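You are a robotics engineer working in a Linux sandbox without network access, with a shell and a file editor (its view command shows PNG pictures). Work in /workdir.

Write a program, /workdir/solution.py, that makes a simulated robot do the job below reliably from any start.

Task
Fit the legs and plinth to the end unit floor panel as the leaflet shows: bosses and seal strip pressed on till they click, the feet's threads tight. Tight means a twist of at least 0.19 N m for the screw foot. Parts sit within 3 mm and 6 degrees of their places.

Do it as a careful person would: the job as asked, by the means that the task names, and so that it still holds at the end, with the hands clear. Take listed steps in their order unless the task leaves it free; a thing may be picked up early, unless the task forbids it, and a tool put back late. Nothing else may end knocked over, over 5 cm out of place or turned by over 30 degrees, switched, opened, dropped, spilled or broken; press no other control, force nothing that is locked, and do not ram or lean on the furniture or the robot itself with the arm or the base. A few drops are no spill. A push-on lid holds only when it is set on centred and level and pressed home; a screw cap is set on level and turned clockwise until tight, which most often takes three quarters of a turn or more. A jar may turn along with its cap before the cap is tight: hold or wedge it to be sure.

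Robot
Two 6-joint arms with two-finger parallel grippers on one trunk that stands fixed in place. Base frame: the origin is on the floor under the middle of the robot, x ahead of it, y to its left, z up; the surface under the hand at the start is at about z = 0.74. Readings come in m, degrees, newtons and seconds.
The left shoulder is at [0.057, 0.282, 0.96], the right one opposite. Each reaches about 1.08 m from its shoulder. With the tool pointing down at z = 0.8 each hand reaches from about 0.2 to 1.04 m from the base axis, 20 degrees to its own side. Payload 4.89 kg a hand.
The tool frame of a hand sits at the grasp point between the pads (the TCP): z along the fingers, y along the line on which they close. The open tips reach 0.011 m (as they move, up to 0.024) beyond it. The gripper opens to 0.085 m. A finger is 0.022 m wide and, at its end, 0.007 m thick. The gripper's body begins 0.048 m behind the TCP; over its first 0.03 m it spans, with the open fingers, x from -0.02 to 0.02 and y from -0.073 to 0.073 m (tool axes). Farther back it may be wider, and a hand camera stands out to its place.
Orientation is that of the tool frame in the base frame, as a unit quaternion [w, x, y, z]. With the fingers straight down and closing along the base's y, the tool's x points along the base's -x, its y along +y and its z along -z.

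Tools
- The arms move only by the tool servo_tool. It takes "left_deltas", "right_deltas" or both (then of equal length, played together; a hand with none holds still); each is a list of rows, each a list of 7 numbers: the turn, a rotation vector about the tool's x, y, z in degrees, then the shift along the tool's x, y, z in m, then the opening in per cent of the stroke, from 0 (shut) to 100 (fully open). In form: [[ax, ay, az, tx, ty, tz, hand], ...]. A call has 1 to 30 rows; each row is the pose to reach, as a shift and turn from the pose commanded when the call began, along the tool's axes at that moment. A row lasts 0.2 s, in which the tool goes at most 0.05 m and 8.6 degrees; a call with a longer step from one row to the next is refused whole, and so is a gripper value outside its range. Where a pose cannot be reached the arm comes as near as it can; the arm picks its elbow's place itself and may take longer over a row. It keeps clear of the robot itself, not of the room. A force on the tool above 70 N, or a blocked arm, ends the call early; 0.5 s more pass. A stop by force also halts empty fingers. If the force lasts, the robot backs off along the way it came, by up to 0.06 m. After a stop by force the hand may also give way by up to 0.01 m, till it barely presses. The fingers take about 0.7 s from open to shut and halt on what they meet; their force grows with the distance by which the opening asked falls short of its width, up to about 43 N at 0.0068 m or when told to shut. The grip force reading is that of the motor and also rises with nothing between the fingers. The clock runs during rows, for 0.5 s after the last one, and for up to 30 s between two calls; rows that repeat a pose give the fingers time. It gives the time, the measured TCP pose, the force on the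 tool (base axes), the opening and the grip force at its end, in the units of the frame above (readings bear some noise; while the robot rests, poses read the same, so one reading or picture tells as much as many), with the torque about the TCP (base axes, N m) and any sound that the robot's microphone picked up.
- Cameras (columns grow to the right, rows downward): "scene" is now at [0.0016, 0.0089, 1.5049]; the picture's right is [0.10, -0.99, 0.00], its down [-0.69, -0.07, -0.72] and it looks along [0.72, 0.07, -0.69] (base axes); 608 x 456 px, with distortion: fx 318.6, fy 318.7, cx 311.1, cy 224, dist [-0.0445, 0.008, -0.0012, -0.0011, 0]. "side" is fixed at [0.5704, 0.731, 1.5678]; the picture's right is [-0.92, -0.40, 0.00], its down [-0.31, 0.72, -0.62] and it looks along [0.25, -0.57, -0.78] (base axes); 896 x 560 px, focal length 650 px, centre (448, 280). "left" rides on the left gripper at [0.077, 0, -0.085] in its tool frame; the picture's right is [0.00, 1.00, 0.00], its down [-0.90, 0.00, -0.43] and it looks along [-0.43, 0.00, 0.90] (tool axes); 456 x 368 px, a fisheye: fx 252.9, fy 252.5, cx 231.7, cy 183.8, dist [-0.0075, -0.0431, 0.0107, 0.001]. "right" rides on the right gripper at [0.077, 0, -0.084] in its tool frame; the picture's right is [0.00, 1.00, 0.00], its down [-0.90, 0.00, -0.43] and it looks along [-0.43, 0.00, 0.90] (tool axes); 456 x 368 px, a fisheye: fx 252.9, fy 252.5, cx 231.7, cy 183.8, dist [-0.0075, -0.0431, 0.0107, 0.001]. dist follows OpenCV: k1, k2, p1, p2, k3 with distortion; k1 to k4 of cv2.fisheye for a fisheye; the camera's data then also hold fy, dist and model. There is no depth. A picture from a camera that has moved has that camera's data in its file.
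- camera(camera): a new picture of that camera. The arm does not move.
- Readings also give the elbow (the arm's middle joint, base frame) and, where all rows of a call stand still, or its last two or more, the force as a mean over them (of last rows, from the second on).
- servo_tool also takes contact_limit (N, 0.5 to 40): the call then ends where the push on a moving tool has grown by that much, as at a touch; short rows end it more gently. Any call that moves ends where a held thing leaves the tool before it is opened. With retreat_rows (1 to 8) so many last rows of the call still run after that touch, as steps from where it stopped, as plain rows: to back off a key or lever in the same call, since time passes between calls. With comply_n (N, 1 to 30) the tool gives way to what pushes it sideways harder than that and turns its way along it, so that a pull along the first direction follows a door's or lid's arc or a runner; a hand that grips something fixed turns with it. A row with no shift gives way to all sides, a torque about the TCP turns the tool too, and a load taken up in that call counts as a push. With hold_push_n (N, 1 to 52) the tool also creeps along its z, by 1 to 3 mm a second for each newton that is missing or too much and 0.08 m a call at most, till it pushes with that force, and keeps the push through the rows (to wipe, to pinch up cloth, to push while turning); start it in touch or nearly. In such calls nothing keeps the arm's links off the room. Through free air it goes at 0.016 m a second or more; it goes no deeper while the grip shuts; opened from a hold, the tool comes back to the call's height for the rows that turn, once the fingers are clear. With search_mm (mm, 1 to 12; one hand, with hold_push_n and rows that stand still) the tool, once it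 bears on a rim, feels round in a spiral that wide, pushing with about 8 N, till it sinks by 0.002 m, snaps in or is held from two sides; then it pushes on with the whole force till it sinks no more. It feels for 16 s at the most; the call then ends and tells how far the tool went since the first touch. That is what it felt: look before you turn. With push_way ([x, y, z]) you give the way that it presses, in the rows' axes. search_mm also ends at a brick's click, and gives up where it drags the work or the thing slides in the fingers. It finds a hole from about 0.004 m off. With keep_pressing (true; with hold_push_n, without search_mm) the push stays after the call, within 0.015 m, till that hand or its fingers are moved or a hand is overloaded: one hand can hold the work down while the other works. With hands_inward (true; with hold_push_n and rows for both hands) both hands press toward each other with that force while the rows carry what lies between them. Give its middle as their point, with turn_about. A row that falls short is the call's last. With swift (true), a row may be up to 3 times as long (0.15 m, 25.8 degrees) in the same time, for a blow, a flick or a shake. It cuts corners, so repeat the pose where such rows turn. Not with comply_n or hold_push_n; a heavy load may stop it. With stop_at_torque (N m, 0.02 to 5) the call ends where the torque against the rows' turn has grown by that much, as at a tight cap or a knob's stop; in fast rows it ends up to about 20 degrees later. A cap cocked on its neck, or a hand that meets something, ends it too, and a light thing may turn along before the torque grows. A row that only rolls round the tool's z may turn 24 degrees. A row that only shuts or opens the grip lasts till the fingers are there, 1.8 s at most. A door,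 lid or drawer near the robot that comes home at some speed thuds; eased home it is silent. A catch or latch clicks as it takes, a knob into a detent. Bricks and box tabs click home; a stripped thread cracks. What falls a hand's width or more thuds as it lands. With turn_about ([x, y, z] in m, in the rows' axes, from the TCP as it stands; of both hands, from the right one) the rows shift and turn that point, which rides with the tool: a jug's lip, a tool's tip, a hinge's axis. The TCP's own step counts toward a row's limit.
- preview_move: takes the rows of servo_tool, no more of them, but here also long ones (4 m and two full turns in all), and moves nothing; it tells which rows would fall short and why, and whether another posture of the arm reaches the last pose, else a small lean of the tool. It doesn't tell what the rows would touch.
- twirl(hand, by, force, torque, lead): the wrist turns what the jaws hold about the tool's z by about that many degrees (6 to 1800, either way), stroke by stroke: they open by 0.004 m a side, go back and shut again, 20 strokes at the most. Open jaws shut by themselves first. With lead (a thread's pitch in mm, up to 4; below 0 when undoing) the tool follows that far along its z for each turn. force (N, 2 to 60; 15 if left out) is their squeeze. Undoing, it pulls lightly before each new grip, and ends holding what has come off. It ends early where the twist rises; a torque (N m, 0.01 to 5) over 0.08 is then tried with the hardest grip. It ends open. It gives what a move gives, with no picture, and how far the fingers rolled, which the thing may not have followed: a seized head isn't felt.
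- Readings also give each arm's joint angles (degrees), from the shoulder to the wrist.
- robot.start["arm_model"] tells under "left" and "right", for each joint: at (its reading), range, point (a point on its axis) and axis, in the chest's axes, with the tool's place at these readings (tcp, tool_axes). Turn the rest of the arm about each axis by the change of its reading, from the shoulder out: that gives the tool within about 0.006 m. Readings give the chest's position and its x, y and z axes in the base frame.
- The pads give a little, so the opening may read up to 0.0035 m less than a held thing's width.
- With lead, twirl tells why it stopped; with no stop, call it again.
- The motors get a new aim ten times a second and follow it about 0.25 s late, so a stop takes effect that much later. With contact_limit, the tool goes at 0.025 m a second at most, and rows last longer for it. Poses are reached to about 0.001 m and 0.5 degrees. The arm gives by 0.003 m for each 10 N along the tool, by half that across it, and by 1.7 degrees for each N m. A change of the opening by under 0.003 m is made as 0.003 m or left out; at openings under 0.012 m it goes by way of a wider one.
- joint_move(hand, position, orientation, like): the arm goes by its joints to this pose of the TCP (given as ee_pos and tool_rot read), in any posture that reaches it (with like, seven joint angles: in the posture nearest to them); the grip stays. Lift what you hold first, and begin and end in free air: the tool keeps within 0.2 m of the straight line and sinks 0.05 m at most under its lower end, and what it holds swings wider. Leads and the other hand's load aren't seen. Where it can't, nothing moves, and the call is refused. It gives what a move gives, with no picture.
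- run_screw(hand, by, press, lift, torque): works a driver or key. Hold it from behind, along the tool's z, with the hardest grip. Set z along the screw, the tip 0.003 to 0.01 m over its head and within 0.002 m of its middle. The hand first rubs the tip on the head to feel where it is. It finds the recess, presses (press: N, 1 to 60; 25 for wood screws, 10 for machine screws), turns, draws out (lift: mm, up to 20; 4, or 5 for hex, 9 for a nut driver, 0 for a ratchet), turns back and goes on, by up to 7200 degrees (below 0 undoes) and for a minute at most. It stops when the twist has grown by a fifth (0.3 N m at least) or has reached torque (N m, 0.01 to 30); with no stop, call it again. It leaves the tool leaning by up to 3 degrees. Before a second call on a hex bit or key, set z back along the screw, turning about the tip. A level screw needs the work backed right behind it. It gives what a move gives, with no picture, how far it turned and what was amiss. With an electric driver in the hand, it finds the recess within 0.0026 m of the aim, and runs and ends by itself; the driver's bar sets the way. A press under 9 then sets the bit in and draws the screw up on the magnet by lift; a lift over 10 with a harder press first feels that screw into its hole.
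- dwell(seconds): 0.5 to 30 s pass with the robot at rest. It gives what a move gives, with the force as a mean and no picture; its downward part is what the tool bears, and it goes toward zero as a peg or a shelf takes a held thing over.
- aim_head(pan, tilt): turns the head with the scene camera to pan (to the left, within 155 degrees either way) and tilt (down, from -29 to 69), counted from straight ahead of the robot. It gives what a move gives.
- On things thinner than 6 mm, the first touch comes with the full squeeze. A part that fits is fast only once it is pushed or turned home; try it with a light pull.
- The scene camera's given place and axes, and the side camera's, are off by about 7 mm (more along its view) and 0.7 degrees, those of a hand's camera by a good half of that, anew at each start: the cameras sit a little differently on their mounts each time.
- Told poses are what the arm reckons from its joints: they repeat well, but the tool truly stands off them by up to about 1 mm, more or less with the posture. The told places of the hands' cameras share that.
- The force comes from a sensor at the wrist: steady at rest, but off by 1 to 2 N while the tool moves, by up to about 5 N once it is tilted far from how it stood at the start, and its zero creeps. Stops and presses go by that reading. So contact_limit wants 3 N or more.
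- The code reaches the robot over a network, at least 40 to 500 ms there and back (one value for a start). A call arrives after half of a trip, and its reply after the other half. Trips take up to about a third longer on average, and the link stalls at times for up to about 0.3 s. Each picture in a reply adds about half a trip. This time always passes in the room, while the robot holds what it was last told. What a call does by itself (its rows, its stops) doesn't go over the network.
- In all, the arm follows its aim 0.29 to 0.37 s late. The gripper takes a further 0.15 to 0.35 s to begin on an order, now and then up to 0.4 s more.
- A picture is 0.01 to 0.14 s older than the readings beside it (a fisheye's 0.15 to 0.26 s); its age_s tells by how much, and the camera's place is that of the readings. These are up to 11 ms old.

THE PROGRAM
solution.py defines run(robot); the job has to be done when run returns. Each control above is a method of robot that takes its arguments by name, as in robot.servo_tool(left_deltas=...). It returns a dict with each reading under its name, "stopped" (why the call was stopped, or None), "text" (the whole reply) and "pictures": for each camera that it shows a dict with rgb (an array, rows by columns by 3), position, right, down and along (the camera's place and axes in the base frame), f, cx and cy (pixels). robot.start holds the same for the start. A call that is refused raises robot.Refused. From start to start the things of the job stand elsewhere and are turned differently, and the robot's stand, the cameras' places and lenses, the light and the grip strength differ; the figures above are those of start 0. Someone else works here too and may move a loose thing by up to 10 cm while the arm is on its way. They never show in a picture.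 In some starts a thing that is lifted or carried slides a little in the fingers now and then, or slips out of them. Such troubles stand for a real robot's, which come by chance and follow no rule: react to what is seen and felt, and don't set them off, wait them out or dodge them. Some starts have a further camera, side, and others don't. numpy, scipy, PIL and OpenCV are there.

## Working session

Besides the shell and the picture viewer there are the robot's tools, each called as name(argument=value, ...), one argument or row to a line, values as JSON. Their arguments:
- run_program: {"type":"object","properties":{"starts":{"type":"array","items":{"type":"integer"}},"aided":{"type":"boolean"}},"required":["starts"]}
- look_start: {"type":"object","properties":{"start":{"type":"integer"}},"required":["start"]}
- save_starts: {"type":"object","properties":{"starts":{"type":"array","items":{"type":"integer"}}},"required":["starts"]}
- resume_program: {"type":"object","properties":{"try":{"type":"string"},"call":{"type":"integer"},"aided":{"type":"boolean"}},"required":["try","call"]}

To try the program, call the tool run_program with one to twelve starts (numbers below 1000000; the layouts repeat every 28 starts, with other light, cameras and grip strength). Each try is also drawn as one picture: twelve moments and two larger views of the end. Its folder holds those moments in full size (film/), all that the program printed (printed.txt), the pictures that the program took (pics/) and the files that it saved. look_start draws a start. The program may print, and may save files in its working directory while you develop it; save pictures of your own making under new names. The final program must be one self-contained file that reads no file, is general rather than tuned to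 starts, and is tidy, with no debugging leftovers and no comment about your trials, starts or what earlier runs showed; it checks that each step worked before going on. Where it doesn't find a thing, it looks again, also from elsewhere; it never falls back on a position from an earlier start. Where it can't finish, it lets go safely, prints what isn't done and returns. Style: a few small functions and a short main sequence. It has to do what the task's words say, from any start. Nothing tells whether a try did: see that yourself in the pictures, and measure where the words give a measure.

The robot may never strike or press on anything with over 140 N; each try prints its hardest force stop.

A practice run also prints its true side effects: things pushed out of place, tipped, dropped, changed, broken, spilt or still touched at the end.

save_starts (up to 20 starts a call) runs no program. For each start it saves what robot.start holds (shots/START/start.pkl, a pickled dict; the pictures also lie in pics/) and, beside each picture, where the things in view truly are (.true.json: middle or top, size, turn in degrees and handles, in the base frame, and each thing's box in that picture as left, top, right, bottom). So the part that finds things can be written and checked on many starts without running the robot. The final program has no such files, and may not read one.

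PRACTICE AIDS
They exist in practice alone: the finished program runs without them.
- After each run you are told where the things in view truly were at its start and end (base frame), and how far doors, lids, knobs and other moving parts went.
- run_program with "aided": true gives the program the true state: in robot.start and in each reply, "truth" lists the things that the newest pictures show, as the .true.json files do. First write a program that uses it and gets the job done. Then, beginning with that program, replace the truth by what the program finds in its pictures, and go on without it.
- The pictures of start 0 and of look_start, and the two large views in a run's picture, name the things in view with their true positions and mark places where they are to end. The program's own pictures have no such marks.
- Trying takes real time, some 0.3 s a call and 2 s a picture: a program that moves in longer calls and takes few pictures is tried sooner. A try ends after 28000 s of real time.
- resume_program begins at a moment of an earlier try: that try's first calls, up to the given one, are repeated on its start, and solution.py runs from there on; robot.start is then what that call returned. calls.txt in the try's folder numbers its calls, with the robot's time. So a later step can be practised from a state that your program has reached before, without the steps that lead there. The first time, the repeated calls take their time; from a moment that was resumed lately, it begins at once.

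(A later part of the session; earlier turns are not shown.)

```bash
cd /workdir && cat src/g_cell.py src/h_plan.py src/i_skills.py
```

```text
# ---------------------------------------------------------------- the workplace

UNKNOWN_FURNITURE = [box(0.52, 1.5, -1, 1, 0.6, 0.895), box(1.1, 1.5, -1, 1, 0.6, 1.02)]
# For the left hand: its camera's place, the spot that it looks at, and its heading; y counts from the panel.
OUTLOOKS = [((0.58, 0.29, 1.1), (0.72, 0.27), 0), ((0.8, 0.27, 1.08), (0.88, 0.2), -30),
            ((0.94, 0.17, 1.06), (0.93, 0.16), -130), ((0.72, 0.2, 1.02), (0.78, 0.03), -75),
            ((0.68, -0.03, 1.02), (0.8, 0.1), 45)]


def furniture(board):
    """What stands fixed around the board's stand: a higher bench on the left, and the leaflets behind."""
    at = shift(*board[:2, 3], TABLE)
    leaflets = placed(shift(0.053) @ turn(Y, 30), [box(0, 0.05, 0.05, 0.49, 0, 0.31)]) + placed(
        shift(0.04) @ turn(Y, 20), [box(0, 0.1, -0.8, 0.05, 0, 0.2)]) + [box(0.085, 0.4, -0.8, 0.05, 0, 0.28)]
    bench = [box(-0.46, 0.5, 0.52, 1.2, -0.1, 0.14), box(-0.14, 0.5, 0.59, 1.2, 0.14, 0.19), box(0.17, 0.5, 0.52, 1.2, 0.14, 0.35)]
    return placed(at, leaflets + bench)


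class Cell:
    """The arms, and what is known of the things on the table."""

    def __init__(self, robot):
        self.readings = dict(robot.start)
        self.arms = [Arm(robot, name, self.readings) for name in ("left", "right")]
        self.parts, self.clutter, self.hold = [], cKDTree(np.zeros((1, 3))), None
        self.furniture = UNKNOWN_FURNITURE

    def all(self, shape):
        return [part for part in self.parts if part.shape is shape]

    @property
    def panel(self):
        return self.all(PANEL)[0]

    @property
    def board(self):
        return self.all(BOARD)[0]

    def others(self, *ignored):
        return solids_of(part for part in self.parts if part not in ignored)

    def room(self, *ignored):
        return Room(self.furniture + self.others(*ignored), self.clutter)

    def other(self, arm):
        return self.arms[self.arms[0] is arm]

    def travel(self, arm, goal, opening=None):
        """Moves a hand, with what it holds, clear of all else."""
        other, hold = self.other(arm), self.hold if self.hold and self.hold.arm is arm else None
        solids = self.furniture + self.others(hold and hold.part) + other.solids(other.pose, other.opening)
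        arm.travel(goal, Room(solids, self.clutter), opening, hold and apply(hold.offset, hold.part.shape.points))

    def rest(self, arm):
        goal = shift(0.45, arm.side * 0.42, 1.05) @ DOWN
        if np.linalg.norm(arm.pose[:3, 3] - goal[:3, 3]) > 0.02:
            self.travel(arm, goal)

    def look_from(self, arm, eye, target, way):
        """A picture from about there, in a list; the list is empty if the hand cannot get there."""
        goal = aimed(np.array(eye), (*target, TABLE + 0.02), way)
        for _ in range(30):
            if arm.slack(goal) < 0.003:
                goal = shift(*0.01 * unit(arm.shoulder - goal[:3, 3])[:2]) @ goal
        self.rest(self.other(arm))
        try:
            self.travel(arm, goal, STROKE)
        except Trouble:
            return []
        return [arm.look()]

    def move_panel(self, pose):
        change = pose @ inv(self.panel.pose)
        for part in self.parts:
            if part.fitted or part is self.panel:
                part.pose = change @ part.pose


def find_panel(cell, views):
    """Finds the panel, or follows it if it has been moved."""
    if cell.parts:
        pose, score = settle(PANEL, cell.panel.pose, views, cell.others(cell.panel))
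        log("panel still there? %.2f" % score, mm(inv(cell.panel.pose) @ pose))
        if score > SEEN:
            return cell.move_panel(pose)
    found = discover(Volume(views, (0.6, -0.35), (1.0, 0.45)), {PANEL: 1}, [], True, 0.25, [])
    if not found:
        raise Trouble("the floor panel was not found")
    if any(part.fitted for part in cell.parts):
        ways = (found[0].pose, found[0].pose @ turn(Z, 180))
        cell.move_panel(max(ways, key=lambda pose: pose[:3, 0] @ cell.panel.pose[:3, 0]))
    else:
        cell.parts[:1] = found


def find_parts(cell, views):
    """Keeps the loose parts that are still where they were, and searches for the others."""
    for part in cell.parts[1:]:
        if not part.fitted:
            part.pose, score = resettle(part.shape, part.pose, best_views(views, part.pose, part.shape, 4), cell.others(part))
            log("  still there?", part.shape.name, "%.2f" % score)
            if score < STILL_THERE:
                cell.parts.remove(part)
    y = cell.panel.pose[1, 3]
    volume = Volume(views, (0.58, y - 0.5), (1.05, y + 0.44))
    for usual in (True, False):
        for group in ([BOARD], [TUBE, FOOT, BOSS, RING], [STRIP, GRILLE]):
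            wanted = {shape: KIT[shape] - len(cell.all(shape)) for shape in group}
            found = discover(volume, wanted, cell.parts, usual, SEEN if usual else SURE, [] if cell.furniture is UNKNOWN_FURNITURE else cell.furniture)
            log("  found", usual, [(p.shape.name, round(p.score, 2), p.pose[:3, 3].round(3).tolist(), round(tilt(p.pose))) for p in found])
            cell.parts += found
            if cell.all(BOARD) and cell.furniture is UNKNOWN_FURNITURE:
                cell.furniture = furniture(cell.board.pose)
    cell.clutter = volume.clutter()


def survey(cell, aside=0.0):
    """Looks the table over with both hands, from places shifted by aside, and finds the parts."""
    views = {arm: cell.look_from(arm, (0.64 + aside, 0.15 * arm.side, 1.14), (0.78, 0.15 * arm.side), 0)
             for arm in cell.arms[::-1]}
    find_panel(cell, sum(views.values(), []))
    y = cell.panel.pose[1, 3]
    for arm in cell.arms:
        for (ex, ey, ez), (x, across), way in OUTLOOKS:
            eye = ex + aside, y + (ey + aside) * arm.side, ez
            views[arm] += cell.look_from(arm, eye, (x, y + across * arm.side), way * arm.side)
        if not any(part.fitted for part in cell.parts):
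            arm.mount, cell.panel.pose, _ = calibrate(views[arm], cell.panel.pose)
            for view in views[arm]:
                view.mount = arm.mount
    views = sum(views.values(), [])
    cell.move_panel(settle(PANEL, cell.panel.pose, views, cell.others(cell.panel))[0])
    find_parts(cell, views)


# ---------------------------------------------------------------- choosing grips

# pose: the tool in the part's frame; width: of the part there; spare: how much wider the fingers come in
Grip = namedtuple("Grip", "pose width spare cost")
Move = namedtuple("Move", "cost arm part grip start goal")

ORDER = [BOSS, TUBE, RING, BOARD, GRILLE, STRIP, FOOT]
# How far a part is lifted off its place, and how far it goes down into its seat.
LIFT = {BOSS: 0.03, TUBE: 0.04, FOOT: 0.035, RING: 0.03, BOARD: 0.035, GRILLE: 0.03, STRIP: 0.03}
ENTRY = {BOSS: 0.011, TUBE: 0.028, FOOT: 0.021, RING: 0.101, BOARD: 0.017, GRILLE: 0.05, STRIP: 0.009}
LEANS = (0, -10, 10, -20, 20, -30, 30, -40, 40, -50, 50, 60)


def seats(shape):
    """Where the parts of a kind belong, in the panel's frame; for a foot, where its thread begins to bite."""
    heights = {BOSS: 0, TUBE: 0.005, RING: 0.032, FOOT: 0.114}
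    if shape in heights:
        return [shift(x, y, heights[shape]) for x, y in LEGS[:KIT[shape]]]
    return [shift(0.0902, 0, {BOARD: 0, GRILLE: 0.09, STRIP: 0.132}[shape])]


def pinches(width, low, top, leans=LEANS, spare=0.018, at=np.eye(4), cost=0.0):
    """Grips across y that reach down to the height low; what the pads cover below top is centred on the z axis."""
    tip = tip_reach(width)
    for lean in leans:
        tool = DOWN @ turn(Y, lean)
        pad = apply(tool, lattice([box(-0.011, 0.011, 0, 0, tip - 0.037, tip)], 0.002))
        rise = low - pad[:, 2].min()
        pose = at @ shift(-pad[pad[:, 2] + rise < top, 0].mean(), 0, rise) @ tool
        yield Grip(pose, width, spare, cost + (lean / 30) ** 2 + 0.3 * (lean > 0))


def grips(shape):
    if shape is BOSS:
        return [*pinches(0.0414, 0.008, 0.0315, LEANS[:-1])]
    if shape is TUBE:
        lying = [Grip(shift(z=0.105) @ DOWN @ turn(Y, lean) @ shift(z=-0.0135), 0.0326, 0.018, 3) for lean in (-45, -55, 45, 55)]
        return [*pinches(0.0326, 0.1, 0.13), *lying]
    if shape is FOOT:
        return [*pinches(0.0554, 0.028, 0.0415)]
    if shape is RING:
        # Well leant, so that the tube passes the palm; with the camera on top, which then looks down the tube.
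        ends = [grip for way in (90, -90)
                for grip in pinches(0.0655, 0.0015, 0.011, (40, 45, 50), 0.014, shift(0.012) @ turn(Z, way))]
        return ends + [grip for way in (0, 30, -30) for half in (0, 180)
                       for grip in pinches(0.041, 0.0015, 0.0125, (0, -20, 20, 45), 0.014, turn(Z, way + half), 0.5)]
    if shape is GRILLE:
        return [grip for y in (0, 0.025, -0.025)
                for grip in pinches(0.022, 0.02, 0.04, LEANS[:-1], 0.022, shift(y=y) @ turn(Z, 90), abs(y) * 40)]
    if shape is STRIP:
        return [grip for y in (0, 0.03, -0.03, 0.06, -0.06)
                for grip in pinches(0.021, 0.0015, 0.0135, LEANS[:-3], at=shift(y=y) @ turn(Z, 90), cost=abs(y) * 15)]
    # The board is held from inside its notch by opening the fingers, or by its faces under the notch.
    inside = [Grip(shift(-0.006, 0, 0.14) @ turn(Z, half) @ DOWN @ turn(Y, sign * lean) @ shift(z=0.018), 0.062, -0.008,
                   lean / 30 + half / 100) for half, sign in ((0, -1), (180, 1)) for lean in range(20, 50, 5)]
    return inside + [grip for way in (90, -90) for grip in pinches(0.016, 0.065, 0.09, (0, 10), at=turn(Z, way))]


def alike(shape, pose):
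    """The poses that look and fit the same."""
    return [pose @ turn(Z, way) for way in range(0, 360, shape.period or 15)]


def lift(part):
    """How far a part is raised to be clear of what it rests on or in."""
    seated = part.pose[2, 3] > TABLE + 0.04
    return max(LIFT[part.shape], seated * (ENTRY[part.shape] + 0.014))


def takes(part, grip):
    """(cost, pose): how a part may be taken. The light grille tips over a little to suit the fingers."""
    def missed(tool):
        return sum(abs(T[:3, 1] @ tool[:3, 1]) > 0.9 and np.linalg.norm((T - tool)[:3, 3]) < 0.015 for T in part.misses)

    about = shift(z=0.03)
    tips = (0, 10, -10, 20, -20, 30, -30) if part.shape is GRILLE else (0,)
    return [(abs(tip) / 6 + 4 * missed(pose @ grip.pose), pose @ about @ turn(Y, tip) @ inv(about))
            for pose in alike(part.shape, part.pose) for tip in tips]


def stance(arm, grip, poses, top, room, limit):
    """The cheapest (cost, pose) at which the arm can take or leave a part, and raise it to the height top."""
    ranked = []
    for cost, pose in poses:
        tool = pose @ grip.pose
        stops = [tool, shift(z=top - pose[2, 3]) @ tool, tool @ shift(z=-BACK_OFF)]
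        slack = min(arm.slack(T) for T in stops)
        if slack > 0.002:
            q = arm.posture(tool)
            ranked.append((cost + 0.5 * (q[5] / 180) ** 2 + (q[4] / 90) ** 2 + 30 * max(0, 0.02 - slack), pose, stops))
    best, opening = (limit, None), min(grip.width + grip.spare, STROKE)
    for cost, pose, stops in sorted(ranked, key=lambda entry: entry[0]):
        gap = 1.0
        for T in stops:
            if gap > 0.002 and cost + 200 * max(0, 0.012 - gap) < best[0]:
                gap = min(gap, arm.clearance(T, opening, room))
        cost += 200 * max(0, 0.012 - gap)
        if gap > 0.002 and cost < best[0]:
            cost += room.crowding(apply(stops[0], hand_points(opening)))
            best = (cost, pose) if cost < best[0] else best
    return best


def best_move(arms, part, goals, entry, room, limit=20.0):
    """The cheapest way to bring the part to one of the goals (cost, pose) with a single grip, or None."""
    best, top = None, min(pose[2, 3] for _, pose in goals) + entry + 0.012
    for grip, arm in itertools.product(sorted(grips(part.shape), key=lambda g: g.cost), arms):
        first, start = stance(arm, grip, takes(part, grip), part.pose[2, 3] + lift(part), room, limit - grip.cost)
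        if start is not None:
            last, goal = stance(arm, grip, goals, top, room, limit - grip.cost - first)
            if goal is not None:
                limit = grip.cost + first + last
                best = Move(limit, arm, part, grip, start, goal)
    return best


def fitting_move(cell, part, seat, start=None, limit=20.0):
    """The best move to the seat, from where the part is or from start, once the earlier steps are done."""
    earlier = ORDER[:ORDER.index(part.shape)]
    done = [Part(shape, cell.panel.pose @ place) for shape in earlier for place in seats(shape)]
    rest = [other for other in cell.parts if other is not part and other.shape not in earlier]
    room = Room(cell.furniture + solids_of(done + rest), cell.clutter)
    there = part if start is None else Part(part.shape, start)
    goals = [(0, pose) for pose in alike(part.shape, cell.panel.pose @ seat)]
    return best_move(cell.arms, there, goals, ENTRY[part.shape], room, limit)


def stopovers(cell, part):
    """Poses in which a part can wait for a better grip: on the panel, or turned where it lies."""
    shape, panel = part.shape, cell.panel.pose
    if shape is BOARD:
        return [panel @ seats(BOARD)[0] @ turn(Z, 180)]
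    ways = {GRILLE: (0, 25, -25), RING: (90, -90, 60, -60, 120, -120)}.get(shape, (0,))
    spots = [panel @ shift(x, 0, -shape.points[:, 2].min()) @ turn(Z, way) for x in (-0.014, -0.065, 0.014, 0.06) for way in ways]
    if shape in (RING, GRILLE):
        here = shift(*part.middle[:2], TABLE)
        spots += [here @ turn(Z, way) @ shift(*-shape.middle[:2]) for way in range(0, shape.period, 30)]
    room = cell.room(part)
    return [spot for spot in spots if distance(room.solids, apply(shift(z=0.005) @ spot, shape.points)).min() > 0.004]


def stopover_move(cell, part, seat, limit):
    """The first of two moves by way of a stopover, with the cost of both; None if that is over the limit."""
    best, room = None, cell.room(part)
    for spot in stopovers(cell, part):
        crowding = room.crowding(apply(spot, part.shape.points)) if spot[2, 3] < TABLE + 0.01 else 0
        second = fitting_move(cell, part, seat, spot, limit - crowding)
        goals = [(crowding, pose) for pose in alike(part.shape, spot)]
        first = second and best_move(cell.arms, part, goals, 0.02, room, limit - second.cost)
        if first:
            limit = first.cost + second.cost
            best = first._replace(cost=limit)
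    return best


# ---------------------------------------------------------------- taking, carrying and letting go

class Hold:
    """A part in a hand: home is where it was taken from; taken was its pose in the tool's frame then, offset is that now."""

    def __init__(self, move, tool):
        self.arm, self.part, self.grip = move.arm, move.part, move.grip
        self.home = tool @ inv(move.grip.pose)
        self.clear_height = self.home[2, 3] + lift(move.part)
        x, _, z = (inv(self.arm.pose) @ tool)[:3, 3]
        self.offset = self.taken = shift(x, 0, z) @ inv(move.grip.pose)
        self.slid = False

    @property
    def pose(self):
        return self.arm.pose @ self.offset

    @property
    def firm(self):
        return abs(self.arm.opening - self.grip.width) < 0.005

    def check(self):
        if not self.firm:
            raise Trouble("the %s is not in the fingers" % self.part.shape.name)

    def move(self, pose, **options):
        self.arm.line(pose @ inv(self.offset), **options)
        self.check()

    def push(self, force, rows=8):
        self.arm.press(force, [self.arm.pose] * rows)
        self.check()

    def height(self, goal):
        return self.pose[2, 3] - goal[2, 3]


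def grasp(cell, move):
    """Takes hold of a part, with a last look at it on the way."""
    arm, part, grip = move.arm, move.part, move.grip
    tool = move.start @ grip.pose
    part.misses.append(tool)
    cell.rest(cell.other(arm))
    cell.travel(arm, tool @ shift(z=-BACK_OFF), grip.width + grip.spare)
    view = arm.look()
    pose, score = resettle(part.shape, part.pose, [view], cell.others(part))
    log("k%d" % keep("hover", view, parts=dump(cell), index=cell.parts.index(part), pose=pose), "reach", part.shape.name, arm.name, "cost %.1f lean %d score %.2f" % (move.cost, 180 - tilt(tool), score), "moved", mm(shift(*-part.pose[:3, 3]) @ pose @ inv(part.pose) @ shift(*part.pose[:3, 3])), "at", 1000 * pose[:3, 3], true_of(cell, part.shape, pose))
    unsure = part.shape is STRIP and np.linalg.norm((pose - part.pose)[:3, 3]) > 0.004  # its ends are out of sight
    if not part.fitted and (score < STILL_THERE or unsure):
        raise Trouble("the %s is not where it was" % part.shape.name)
    tool, part.pose = pose @ inv(part.pose) @ tool, pose
    arm.close_in(tool, grip.width + grip.spare)
    arm.fingers(STROKE if grip.spare < 0 else 0)
    hold = cell.hold = Hold(move, tool)
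    arm.clicked = False
    log("  width", arm.opening, "off", 1000 * as_vector(inv(tool) @ arm.pose)[:3], arm.force)
    hold.check()
    part.misses.pop()
    return hold


def pick(cell, move):
    hold = grasp(cell, move)
    hold.move(shift(z=lift(move.part)) @ hold.pose, step=0.01)
    return hold


def inspect(cell, hold):
    """Takes a picture and finds how the part really sits in the fingers; it may have slid or tipped in them."""
    view, shape, tool = hold.arm.look(), hold.part.shape, hold.arm.pose
    hold.check()
    hold.offset, hold.slid = held_offset(shape, view, tool, hold.taken)
    log("  k%d held %.2f" % (keep("held", view, parts=dump(cell), index=cell.parts.index(hold.part), nominal=tool @ hold.taken, pose=hold.pose, tool=tool), 0), mm(hold.offset @ inv(hold.taken)), true_of(cell, shape, hold.pose), "SLID" * hold.slid)
    return view


def carry(cell, hold, pose):
    cell.travel(hold.arm, pose @ inv(hold.offset))
    hold.check()
    return inspect(cell, hold)


def let_go(cell, hold, pose):
    hold.part.pose, cell.hold = pose, None
    hold.arm.withdraw()


def set_down(cell, hold, pose):
    above = shift(z=lift(Part(hold.part.shape, pose))) @ pose
    carry(cell, hold, above)
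    hold.move(shift(z=-0.004) @ above)
    hold.move(shift(z=-0.005) @ pose, contact_limit=4)
    log("  set down at", 1000 * hold.height(pose), hold.arm.force)
    let_go(cell, hold, pose)


def park(cell, move):
    set_down(cell, pick(cell, move), move.goal)
```

```bash
cd /workdir && cat src/j_steps.py src/k_feet.py src/l_main.py
```

```text
# ---------------------------------------------------------------- fitting a part

# The pushes (N) that send a part home; bosses and the strip take the next one until they click.
PUSHES = {BOSS: (30, 38), TUBE: (15,), RING: (), BOARD: (), GRILLE: (6,), STRIP: (30,), FOOT: (5,)}


def sight_assembly(cell, views):
    """Corrects the place of the panel, with all that is fitted to it."""
    panel, hold = cell.panel.pose, cell.hold
    legs = [part for part in cell.parts if part.fitted and part.shape not in PLINTH]
    whole = Shape("assembly", PANEL.solids + placed(inv(panel), solids_of(legs)), None, PANEL.marks, step=0.004)
    others = cell.others(cell.panel, *legs, hold and hold.part)
    pose, score = fit(whole, panel, views, [0.003, 0.003, 0.0005, 0.1, 0.1, 1], others=others)
    log("  k%d assembly %.2f" % (keep("assembly", views[0], parts=dump(cell), pose=pose), score), mm(inv(panel) @ pose), true_of(cell, PANEL, pose))
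    if score < SEEN:
        raise Trouble("the floor panel is not where it was")
    cell.move_panel(pose)


def sight_board(cell, views):
    """Corrects the place of the board, which stands loosely on its pegs, and of what is fitted to it."""
    board, hold = cell.board.pose, cell.hold
    riders = [part for part in cell.parts if part.shape in PLINTH and part.fitted]
    whole = Shape("plinth", placed(inv(board), solids_of(riders)), None, BOARD.marks)
    others = cell.others(*riders, hold and hold.part)
    fits = [fit(whole, board @ shift(y=y), views, [0.002, 0.003, 0.0005, 0.2, 0.05, 0.5], reaches=(5, 4, 3, 3, 2, 2), others=others)
            for y in (0, 0.005, -0.005, 0.01, -0.01)]
    pose, score = max(fits, key=lambda entry: entry[1] - 3 * np.linalg.norm((entry[0] - board)[:3, 3]))
    log("  k%s board %.2f" % ([keep("board", v, parts=dump(cell), pose=pose) for v in views], score), mm(inv(cell.panel.pose) @ pose), true_of(cell, BOARD, pose))
    if score < SEEN:
        raise Trouble("the plinth board is not where it was")
    for part in riders:
        part.pose = pose @ inv(board) @ part.pose


def line_up(cell, hold, seat):
    """Brings the part over its seat and looks at both; returns the pose in which it belongs."""
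    shape, views = hold.part.shape, []
    onto_board = shape in (GRILLE, STRIP)
    for aside in (0.026, -0.026) if onto_board else (0,):
        over = cell.panel.pose @ shift(aside, 0, ENTRY[shape] + 0.014) @ seat
        if hold.arm.slack(over @ inv(hold.offset)) > -0.005:
            views.append(carry(cell, hold, over))
            views[-1].blockers += placed(hold.pose, shape.solids)
    if not views:
        raise Trouble("the place of the %s is out of reach" % shape.name)
    sight_assembly(cell, views)
    if not onto_board:
        return cell.panel.pose @ seat
    sight_board(cell, views)
    return cell.board.pose @ inv(seats(BOARD)[0]) @ seat


def aims(hold, goal):
    """The goal, then poses a little aside of it, the likeliest first."""
    shape = hold.part.shape
    step = 0.002 if shape is BOARD else 0.001
    across = unit(hold.arm.pose[:3, 1] * [1, 1, 0])
    cells = itertools.product([0] if shape is STRIP else range(-3, 4), range(-3, 4))
    return [shift(*step * (a * np.cross(across, Z) + b * across)) @ goal
            for a, b in sorted(cells, key=lambda c: np.hypot(c[0], 1.3 * c[1]))]


def lower(hold, aim):
    """Lowers the part till it touches, and eases it past catches; tells whether it went in."""
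    shape = hold.part.shape
    for _ in range(4):
        hold.move(shift(z=-0.006) @ aim, contact_limit=7 if shape is BOARD else 5)
        stuck = hold.height(aim)
        log("    touch", 1000 * (hold.pose - aim)[:3, 3], hold.arm.force)
        if stuck < min(ENTRY[shape] - 0.004, 0.008):
            return True
        if shape in PLINTH and stuck > ENTRY[shape] - 0.005:
            return False
        hold.push(5, 3)
        if hold.height(aim) > stuck - 0.001:
            return False
    return False


def enter(cell, hold, seat):
    """Puts the part into its seat, with a new look and a wider search each time that it won't go; returns its pose."""
    above = shift(z=ENTRY[hold.part.shape] + 0.005)
    for count in (5, 11, 21):
        goal = hold.part.pose = line_up(cell, hold, seat)
        hold.move(shift(z=0.004) @ above @ goal)
        hold.clear_height = hold.pose[2, 3] + 0.005
        for aim in aims(hold, goal)[:count]:
            log("   aim", 1000 * (aim - goal)[:2, 3])
            hold.move(above @ aim)
            if lower(hold, aim):
                return goal
            hold.move(shift(z=-hold.height(above @ aim)) @ hold.pose)
    raise Trouble("the %s does not go in" % hold.part.shape.name)


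def press_home(hold):
    """Pushes the part into its seat. The strip clicks only where its ends are flush, so it is tried along the board."""
    shape, arm, start = hold.part.shape, hold.arm, hold.pose
    for along in (0, 2, -2, 4, -4, 6, -6, 8, -8, 10, -10) if shape is STRIP else (0,):
        if along and not arm.clicked:
            hold.move(shift(z=0.003) @ hold.pose)
            hold.move(start @ shift(0, along / 1000, 0.003))
            hold.move(start @ shift(0, along / 1000, -0.004), contact_limit=4)
        for force in PUSHES[shape]:
            if not arm.clicked:
                hold.push(force)
                log("   home", along, arm.clicked, 1000 * (hold.pose - start)[:3, 3], arm.force)
                hold.push(1, 4)
    if shape in (BOSS, STRIP) and not arm.clicked:
        raise Trouble("the %s did not click" % shape.name)


def confirm(cell, arm, part):
    """Looks whether a part has stayed in its seat after the hand has let go."""
    pose, score = fit(part.shape, part.pose, [arm.look()], [0.002, 0.002, 0.002, 1, 1, 4], others=cell.others(part))
    off = as_vector(inv(part.pose) @ pose)
    if score < 0.35 or np.linalg.norm(off[:3]) > 0.007 or np.linalg.norm(off[3:]) > 8:
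        raise Trouble("the %s is not seen in its seat" % part.shape.name)


def choose(cell, shape, seat):
    """The best move of a loose part to the seat. Where there is none, or it is too dear, one is set down anew first."""
    loose = [part for part in cell.all(shape) if not part.fitted]
    loose = [part for part in loose if np.linalg.norm((part.pose - cell.panel.pose @ seat)[:3, 3]) < 0.02] or loose
    best = first = None
    for part in loose:
        best = fitting_move(cell, part, seat, limit=best.cost if best else 20) or best
    if not best or best.cost > 6:
        for part in loose:
            first = stopover_move(cell, part, seat, first.cost if first else best.cost - 1 if best else 20) or first
    if first:
        park(cell, first)
        best = fitting_move(cell, first.part, seat)
    return best


def fit_part(cell, shape, seat):
    move = choose(cell, shape, seat)
    if not move:
        raise Trouble("no %s was found that a hand can bring to its place" % shape.name)
    seat = inv(cell.panel.pose) @ move.goal
    hold = pick(cell, move)
    goal = enter(cell, hold, seat)
    press_home(hold)
    let_go(cell, hold, goal)
    log("  after", after(cell, move.part, move.arm))
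    if not move.arm.clicked:
        confirm(cell, move.arm, move.part)
    move.part.fitted = True


def centre_board(cell):
    """Looks at the plinth, and slides it along to its place by the strip if it has strayed."""
    for _ in range(3):
        x, y = cell.board.pose[:2, 3]
        arm = cell.arms[int(y < 0)]
        views = sum((cell.look_from(arm, (x - 0.13, y + side, 1.06), (x - 0.02, y + side), 0) for side in (0.08, -0.08)), [])
        if not views:
            raise Trouble("the plinth cannot be seen")
        sight_assembly(cell, views)
        sight_board(cell, views)
        panel, strip = cell.panel.pose, cell.all(STRIP)[0]
        astray = (inv(panel) @ cell.board.pose)[1, 3]
        if abs(astray) < 0.0015:
            return
        back = shift(*-astray * panel[:3, 1])
        move = best_move(cell.arms, strip, [(0, pose) for pose in alike(STRIP, strip.pose)], 0, cell.room(strip))
        if not move:
            raise Trouble("the plinth cannot be reached")
        hold = grasp(cell, move)
        hold.move(back @ hold.pose)
        let_go(cell, hold, strip.pose)
    raise Trouble("the plinth does not stay in its place")


# ---------------------------------------------------------------- screwing the feet in

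PITCH, THREAD = 0.003, 0.009
FIRM, TIGHT = 0.5, 0.3  # N m: the twist that a foot is turned to, and the least that will do if the fingers slip
DISC, DISC_OPEN, SHAFT, SHAFT_OPEN = 0.0554, 0.067, 0.0326, 0.0415
NOTCH = 8


def sweep(arm, foot, room, enough=40):
    """The longest run of tool poses, clockwise by NOTCH degrees, through which the arm can turn a foot."""
    best = []
    for grip in pinches(DISC, 0.032, 0.0415, (0, -15, -30, -45, -55)):
        poses = [foot @ turn(Z, -way) @ grip.pose for way in range(0, 360, NOTCH)]
        free = [min(arm.slack(S) for S in (T, shift(z=THREAD) @ T @ shift(z=-BACK_OFF))) > 0.002
                and arm.clearance(T, DISC_OPEN, room) > 0.002 for T in poses]
        for ok, run in itertools.groupby(zip(free * 2, poses * 2), lambda pair: pair[0]):
            best = max(best, [T for _, T in run][:len(poses)] if ok else [], key=len)
        if len(best) >= enough:
            break
    return best


def tube_holds(cell, tube):
    """The arms and tool poses that can hold a tube from the side, all unlike, those with the most room first."""
    room, found, seen = cell.room(tube), [], list(tube.misses)
    leans = -75, -67, -60, -52, -45, 45, 52, 60, 70
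    for arm, lean, height, way in itertools.product(cell.arms, leans, (0.06, 0.075, 0.09), range(0, 360, 4)):
        T = tube.pose @ turn(Z, way) @ shift(z=height) @ DOWN @ turn(Y, lean) @ shift(z=-0.0135)
        gap = slack = min(arm.slack(T), arm.slack(T @ shift(z=-BACK_OFF)))
        for back in (0, 0.025, BACK_OFF):
            if gap > 0.002:
                gap = min(gap, arm.clearance(T @ shift(z=-back), SHAFT_OPEN, room))
        if gap > 0.002:
            found.append((min(gap, 0.015) + 0.03 * min(slack, 0.06) - 1e-5 * lean + 0.01 * height, arm, T))
    for _, arm, T in sorted(found, key=lambda entry: -entry[0]):
        if all(np.abs(as_vector(inv(S) @ T) / ([0.01] * 3 + [6] * 3)).max() > 1 for S in seen):
            seen.append(T)
            yield arm, T


def two_hands(cell, tube, foot):
    """The arm that holds the tube, its pose, and the poses through which the other arm turns the foot."""
    best = None, None, []
    for arm, T in itertools.islice(tube_holds(cell, tube), 80):
        holding = [solid._replace(half=solid.half + 0.006) for solid in arm.solids(T, SHAFT_OPEN)]
        poses = sweep(cell.other(arm), foot.pose, Room(cell.furniture + cell.others(foot) + holding, cell.clutter), 6)
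        if len(poses) > len(best[2]):
            best = arm, T, poses[max(0, len(poses) // 2 - 3):][:6]
        if len(poses) >= 3:
            break
    if len(best[2]) < 2:
        raise Trouble("the hands cannot both get at a leg")
    log("  holder", best[0].name, "lean %d heading %d gap %.1f" % (180 - tilt(best[1]), heading(best[1][:3, 2]), 1000 * best[0].clearance(best[1], SHAFT_OPEN, cell.room(tube))), "turner lean %d n %d" % (180 - tilt(best[2][0]), len(best[2])))
    return best


def reach_leg(cell, arm, tool, opening):
    """Brings the fingers round a leg; returns by how much a look on the way corrected the leg's place."""
    before = cell.panel.pose
    cell.travel(arm, tool @ shift(z=-BACK_OFF), opening)
    sight_assembly(cell, [arm.look()])
    change = cell.panel.pose @ inv(before)
    arm.close_in(change @ tool, opening)
    return change


def squeeze(arm, width):
    arm.fingers(0)
    if abs(arm.opening - width) > 0.004:
        raise Trouble("the leg is not in the fingers of the %s hand" % arm.name)


def hurried(arm, poses, way):
    """The poses of a stroke; an upright hand only rolls, and may do that in fewer rows."""
    if tilt(poses[0]) < 178:
        return poses[1:]
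    angles = np.linspace(0, way * NOTCH * (len(poses) - 1), len(poses) // 3 + 3)
    return [arm.pose @ turn(Z, angle) for angle in angles[1:]]


def leg_part(cell, shape, seat):
    spot = (cell.panel.pose @ seat)[:2, 3]
    return min((part for part in cell.all(shape) if part.fitted), key=lambda part: np.linalg.norm(part.pose[:2, 3] - spot))


def run_down(cell, seat):
    """Turns a foot down its thread with one hand; a push keeps the tube from turning along until the thread ends."""
    foot, end = leg_part(cell, FOOT, seat), shift(z=-THREAD) @ seat
    arm, poses = max(((arm, sweep(arm, cell.panel.pose @ end, cell.room(foot))) for arm in cell.arms), key=lambda pair: len(pair[1]))
    log("  run down", arm.name, len(poses), "lean %d" % (180 - tilt(poses[0])) if poses else "")
    if len(poses) < 4:
        raise Trouble("no hand can turn a foot")
    left = (inv(cell.panel.pose @ end) @ foot.pose)[2, 3]
    cell.rest(cell.other(arm))
    change = reach_leg(cell, arm, shift(z=left) @ poses[0], DISC_OPEN)
    notches = int((left / PITCH + 0.25) * 360 / NOTCH)
    while notches > 0:
        stroke = [change @ shift(z=left) @ T for T in poses[:notches + 1]]
        arm.play(stroke[:1])
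        squeeze(arm, DISC)
        arm.press(22, hurried(arm, stroke, 1))
        arm.press(1, [arm.pose] * 3)
        log("    left %.1f sank %.1f" % (1000 * left, 1000 * (stroke[0] - arm.pose)[2, 3]), arm.force)
        arm.fingers(DISC_OPEN)
        notches -= len(stroke) - 1
        left = max(0, left - PITCH * (len(stroke) - 1) * NOTCH / 360)
        foot.pose = cell.panel.pose @ shift(z=left) @ end
        if notches > 0:
            arm.play(hurried(arm, stroke[::-1], -1))
    arm.withdraw()


def wring(holder, turner, axis, degrees):
    """Turns a foot in small steps until both hands feel it firm; returns the twist after each step."""
    squeeze(turner, DISC)
    start, zeros = turner.pose, (turner.twist(axis), holder.twist(axis))
    twists, angle = [0], 0
    while angle < degrees and twists[-1] < FIRM:
        angle = min(degrees, angle + (2 if twists[-1] > 0.12 else 4))
        turner.play([shift(*axis) @ turn(Z, -angle) @ shift(*-axis) @ start] * 2)
        twists.append(min(turner.twist(axis) - zeros[0], zeros[1] - holder.twist(axis)))
        log("      %d %.2f %.2f" % (angle, turner.twist(axis) - zeros[0], zeros[1] - holder.twist(axis)), turner.force)
    turner.fingers(DISC_OPEN)
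    return twists[1:]


def tighten(cell, seat):
    """One hand holds the tube while the other turns the foot tight."""
    tube, foot = leg_part(cell, TUBE, seat), leg_part(cell, FOOT, seat)
    holder, hold, poses = two_hands(cell, tube, foot)
    turner = cell.other(holder)
    tube.misses.append(hold)
    cell.rest(turner)
    change = reach_leg(cell, holder, hold, SHAFT_OPEN)
    squeeze(holder, SHAFT)
    change = reach_leg(cell, turner, change @ poses[0], DISC_OPEN) @ change
    for stroke in range(15):
        twists = wring(holder, turner, foot.pose[:3, 3], NOTCH * (len(poses) - 1))
        log("    wrung", true_leg(cell, turner, foot))
        if twists[-1] >= FIRM or stroke > 0 and np.median(twists) >= TIGHT:
            break
        turner.line(change @ poses[0])
    else:
        raise Trouble("a foot does not come tight")
    turner.withdraw()
    cell.rest(turner)
    holder.withdraw()


# ---------------------------------------------------------------- the job

def clear_hands(cell):
    """Puts back what a hand still holds, and draws both hands out."""
    hold = cell.hold
    if hold and hold.firm and not hold.part.fitted:
        try:
            clear = max(hold.pose[2, 3], hold.clear_height)
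            hold.move(shift(z=clear - hold.pose[2, 3]) @ hold.pose, step=0.01)
            set_down(cell, hold, hold.home)
        except Trouble as trouble:
            print("While putting back:", trouble)
    cell.hold = None
    for arm in sorted(cell.arms, key=lambda arm: -arm.pose[2, 3]):
        arm.withdraw()


def attempt(cell, step, *arguments):
    """Does a step. If it fails, the hands are cleared, the table is looked over anew, and it is tried again."""
    for aside in (None, 0.02, -0.02, 0, 0.04):
        try:
            if aside is not None:
                clear_hands(cell)
                survey(cell, aside)
            return step(cell, *arguments)
        except Trouble as trouble:
            print("Trouble:", trouble)
            last = trouble
    raise last


def find_kit(cell):
    for aside in (0, 0.03):
        if len(cell.parts) < sum(KIT.values()):
            survey(cell, aside)
    if not cell.all(BOARD):
        raise Trouble("the plinth board was not found")


def steps():
    """The job in the leaflet's order: what is done, by which function, and with what."""
    yield "find the parts", find_kit
    for shape in ORDER:
        if shape is TUBE:
            yield from (("lay the %s ready" % late.name, choose, late, seats(late)[0]) for late in (STRIP, GRILLE))
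        for number, seat in enumerate(seats(shape), 1):
            name = shape.name + (" %d" % number if KIT[shape] > 1 else "")
            yield "fit " + name, fit_part, shape, seat
            if shape is FOOT:
                yield "screw in " + name, run_down, seat
                yield "tighten " + name, tighten, seat
    yield "centre the plinth", centre_board


def run(robot):
    cell, todo = Cell(robot), list(steps())
    try:
        while todo:
            attempt(cell, *todo[0][1:])
            todo.pop(0)
        print("The legs and the plinth are fitted.")
    except Trouble as trouble:
        print("Gave up, as %s. Not done: %s." % (trouble, ", ".join(step[0] for step in todo)))
    try:
        clear_hands(cell)
        for arm in cell.arms:
            cell.rest(arm)
    except Trouble as trouble:
        print("While clearing the hands:", trouble)
```

```bash
cd /workdir && cat dev_head.py main2.py main3.py; cat show.sh
```

```text
import pickle, os, time, base64
np.set_printoptions(suppress=True, precision=4, linewidth=200)
import builtins
def print(*a, flush=True):
    t = ' '.join(map(str, a))
    with open('log.txt', 'a') as f: f.write(t + '\n')
    if t.startswith(('Trouble', 'GAVE', 'ALL', 'While', 'Gave', 'The legs')): builtins.print(t, flush=True)
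def log(*a):
    print(*['[%s]' % ' '.join('%.1f' % v for v in x) if isinstance(x, np.ndarray) else '%.4f' % x if isinstance(x, float) else x for x in a], flush=True)
class Dev:
    def __init__(s, robot, n=0): s.robot, s.n, s.start, s.Refused, s.last = robot, n, robot.start, robot.Refused, robot.start; s.truth = robot.start.get('truth') or []
    def __getattr__(s, k):
        def f(**a):
            r = getattr(s.robot, k)(**a); s.n += 1; s.last = r
            extra = [l for l in r['text'].split('\n') if not l.startswith(('time_s', 'left_', 'right_', 'chest', 'head pan', 'stopped')) and 'joints allow' not in l and l.strip()]
            if k != 'camera' and (extra and (k != 'dwell' or 'heard' in str(extra)) or r['stopped'] and 'changed by as much' not in r['stopped'] or set(a) - {'left_deltas', 'right_deltas', 'seconds', 'contact_limit', 'hold_push_n', 'push_way'}):
                print('    #%d %.0fs %s' % (s.n, r['time_s'], k), {x: (np.round(y, 2).tolist()) for x, y in a.items() if not x.endswith('deltas') and x != 'hand'}, (r['stopped'] or '').replace('the force on the tool changed by as much as was asked; the commanded pose now lies on the row'+chr(39)+'s line, as far along as the tool got', 'TOUCH'), ' / '.join(extra)[:400], flush=True)
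            if k == 'camera': s.pic = r['pictures'][a['camera']]; s.truth = r.get('truth') or []
            return r
        return f
SHAPES = {s.name: s for s in KIT}
def save(cell, label, step=0):
    dev = cell.arms[0].robot
    st = dict(n=dev.n, step=step, parts=[{**vars(p), 'shape': p.shape.name} for p in cell.parts], furniture=[tuple(s) for s in cell.furniture], clutter=cell.clutter,
              arms=[(a.mount, a.asked) for a in cell.arms], model=dev.start['arm_model'], readings={k: v for k, v in cell.readings.items() if k not in ('pictures', 'truth')})
    pickle.dump(st, open('state_%d.pkl' % dev.n, 'wb')); print('== saved', label, 'step', step, 'call', dev.n, 't', cell.readings['time_s'], flush=True)
def restore(robot):
    if 'STATE' not in globals(): return Cell(Dev(robot)), 0
    st = pickle.loads(base64.b64decode(STATE)); dev = Dev(robot, st['n'])
    dev.start = {**st['readings'], **robot.start, 'arm_model': st['model']}
    cell = Cell(dev); cell.furniture = [Solid(*s) for s in st['furniture']]; cell.clutter = st['clutter'] or cell.clutter
    for d in st['parts']:
        p = Part(SHAPES[d['shape']], d['pose']); vars(p).update({k: v for k, v in d.items() if k != 'shape'}); cell.parts.append(p)
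    for a, (m, asked) in zip(cell.arms, st['arms']): a.mount, a.asked = m, asked
    return cell, st.get('step', 0)
def mm(T): return as_vector(T)*[1e3,1e3,1e3,1,1,1]
def truth(cell, *names):
    for t in cell.arms[0].robot.last.get('truth') or []:
        if any(n in t['name'] for n in names) and np.linalg.norm(np.array(t['centre'])[:2]-cell.panel.pose[:2,3])<0.17: print('      true', t['name'], t['centre'], 'yaw', t['yaw'], 'tilt', t['tilt'])

def keep(kind, view, **data):
    """dev: store a picture with what was believed about it"""
    global KEPT
    KEPT = globals().get('KEPT', 0) + 1
    lens = {k: v for k, v in view.lens.items() if k != 'rgb'}
    png = cv2.imencode('.png', np.asarray(view.lens['rgb'])[:, :, ::-1])[1].tobytes()
    pickle.dump(dict(kind=kind, lens=lens, png=png, mount=view.mount, blockers=[tuple(b) for b in view.blockers], **data), open('k%03d_%s.pkl' % (KEPT, kind), 'wb'))
    return KEPT
def dump(cell): return [(p.shape.name, p.pose.copy(), p.fitted) for p in cell.parts]
TRUE_NAMES = {PANEL: 'floor panel', BOSS: 'boss', TUBE: 'tube', FOOT: 'foot', RING: 'ring', BOARD: 'board', GRILLE: 'grille', STRIP: 'strip'}
def true_of(cell, shape, pose):
    """dev: true centre minus believed centre (mm), yaw error, true tilt"""
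    c = apply(pose, (shape.points.min(0) + shape.points.max(0)) / 2)
    ts = [t for t in cell.arms[0].robot.truth if TRUE_NAMES[shape] in t['name']]
    if not ts: return ''
    t = min(ts, key=lambda t: np.linalg.norm(t['centre'] - c)); d = 1000 * (t['centre'] - c)
    if np.linalg.norm(d) > 40: return '| true none'
    return '| true %s %s tilt %d/%d' % (d.round(1), 'yaw %.0f' % ((t['yaw'] + 90 - heading(pose[:3, 0]) + 90) % 180 - 90) if shape.period else '', t['tilt'], tilt(pose))
def true_leg(cell, arm, foot):
    arm.robot.camera(camera=arm.name)
    return [(t['name'][-4:], (1000 * (t['centre'] - foot.pose[:3, 3])).round(1).tolist(), t['yaw'], t['tilt']) for t in arm.robot.truth if np.linalg.norm(np.array(t['centre'])[:2] - foot.pose[:2, 3]) < 0.02]
def after(cell, part, arm):
    v = arm.look(); p, s = fit(part.shape, part.pose, [v], [.002, .002, .002, 1, 1, 4], others=cell.others(part))
    return 'k%d %.2f %s %s t=%.0f' % (keep('after', v, parts=dump(cell), index=cell.parts.index(part), pose=p), s, mm(inv(part.pose) @ p).round(1), true_of(cell, part.shape, part.pose), cell.readings['time_s'])
def run(robot):
    cell, first = restore(robot); todo = list(steps())
    try:
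        for i in range(globals().get('FIRST', first), globals().get('LAST', len(todo))):
            attempt(cell, *todo[i][1:]); save(cell, todo[i][0], i + 1)
        print("ALL DONE")
    except Trouble as trouble:
        print("GAVE UP", trouble)
    clear_hands(cell)
    for arm in cell.arms: cell.rest(arm)
def drop(cell, shape, rng, which=0):
    loose = [p for p in cell.all(shape) if not p.fitted]
    seat = seats(shape)[0]
    for part in loose:
        room = cell.room(part)
        goal = cell.panel.pose @ shift(0, rng.uniform(-.1, .1), 0.12) @ shift(*seat[:3, 3] * [1, 0, 0.3])
        move = best_move(cell.arms, part, [(0, T) for T in alike(shape, goal)], 0, room)
        if move: break
    else: return
    hold = pick(cell, move); arm = hold.arm; other = cell.other(arm)
    rows = arm.route(move.goal @ inv(hold.offset), arm.opening, Room(cell.furniture + cell.others(part) + other.solids(other.pose, other.opening), cell.clutter), apply(hold.offset, shape.points))
    k = int(rng.integers(1, min(9, len(rows) - 1)))
    arm.play(rows[:k]); log('DROP', shape.name, 'from', 1000 * hold.pose[:3, 3], 'row', k, len(rows))
    arm.play(rows[k:k + 5], min(STROKE, arm.opening + 0.02)); arm.release = None; cell.hold = None
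    cell.parts.remove(part)
def run(robot):
    cell, first = restore(robot); rng = np.random.default_rng(int(1e4 * abs(robot.start['left_ee_pos'][0])))
    find_kit(cell)
    for shape in (STRIP, GRILLE, RING, RING, BOSS, BOSS, FOOT, FOOT, TUBE):
        try: drop(cell, shape, rng)
        except Trouble as t:
            print('Trouble', t); clear_hands(cell)
    import copy
    g = globals(); old = g['find_parts']
    def spy(cell, views):
        pickle.dump(dict(parts=dump(cell), furniture=[tuple(s) for s in cell.furniture], views=[(dict(v.lens), v.mount, [tuple(b) for b in v.blockers]) for v in views], truth=TR), open('survey.pkl', 'wb'))
    g['find_parts'] = spy
    TR = {}; look = Arm.look
    def look2(self):
        v = look(self)
        for t in self.robot.truth: TR[(t['name'], tuple(np.round(t['centre'], 2)))] = t
        return v
    Arm.look = look2
    survey(cell, 0.0)
#!/bin/bash
grep -v "still there\|found True \[\]\|found False \[\]\|^  File\|^    [a-z_.]*(\|^    [a-z]* = \|^    ~\|^  width\|^   aim \[-\?0.0 -\?0.0" $(ls runs/$1/log.txt runs/$1/printed.txt 2>/dev/null | head -1) | sed 's/  */ /g; s/np.float64//g; s/-0\.0\([] ]\)/0\1/g; s/\([[ ]\)0\.0\([] ]\)/\10\2/g; s/\([[ ]\)0\.0\([] ]\)/\10\2/g' | cut -c1-${2:-170}
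```

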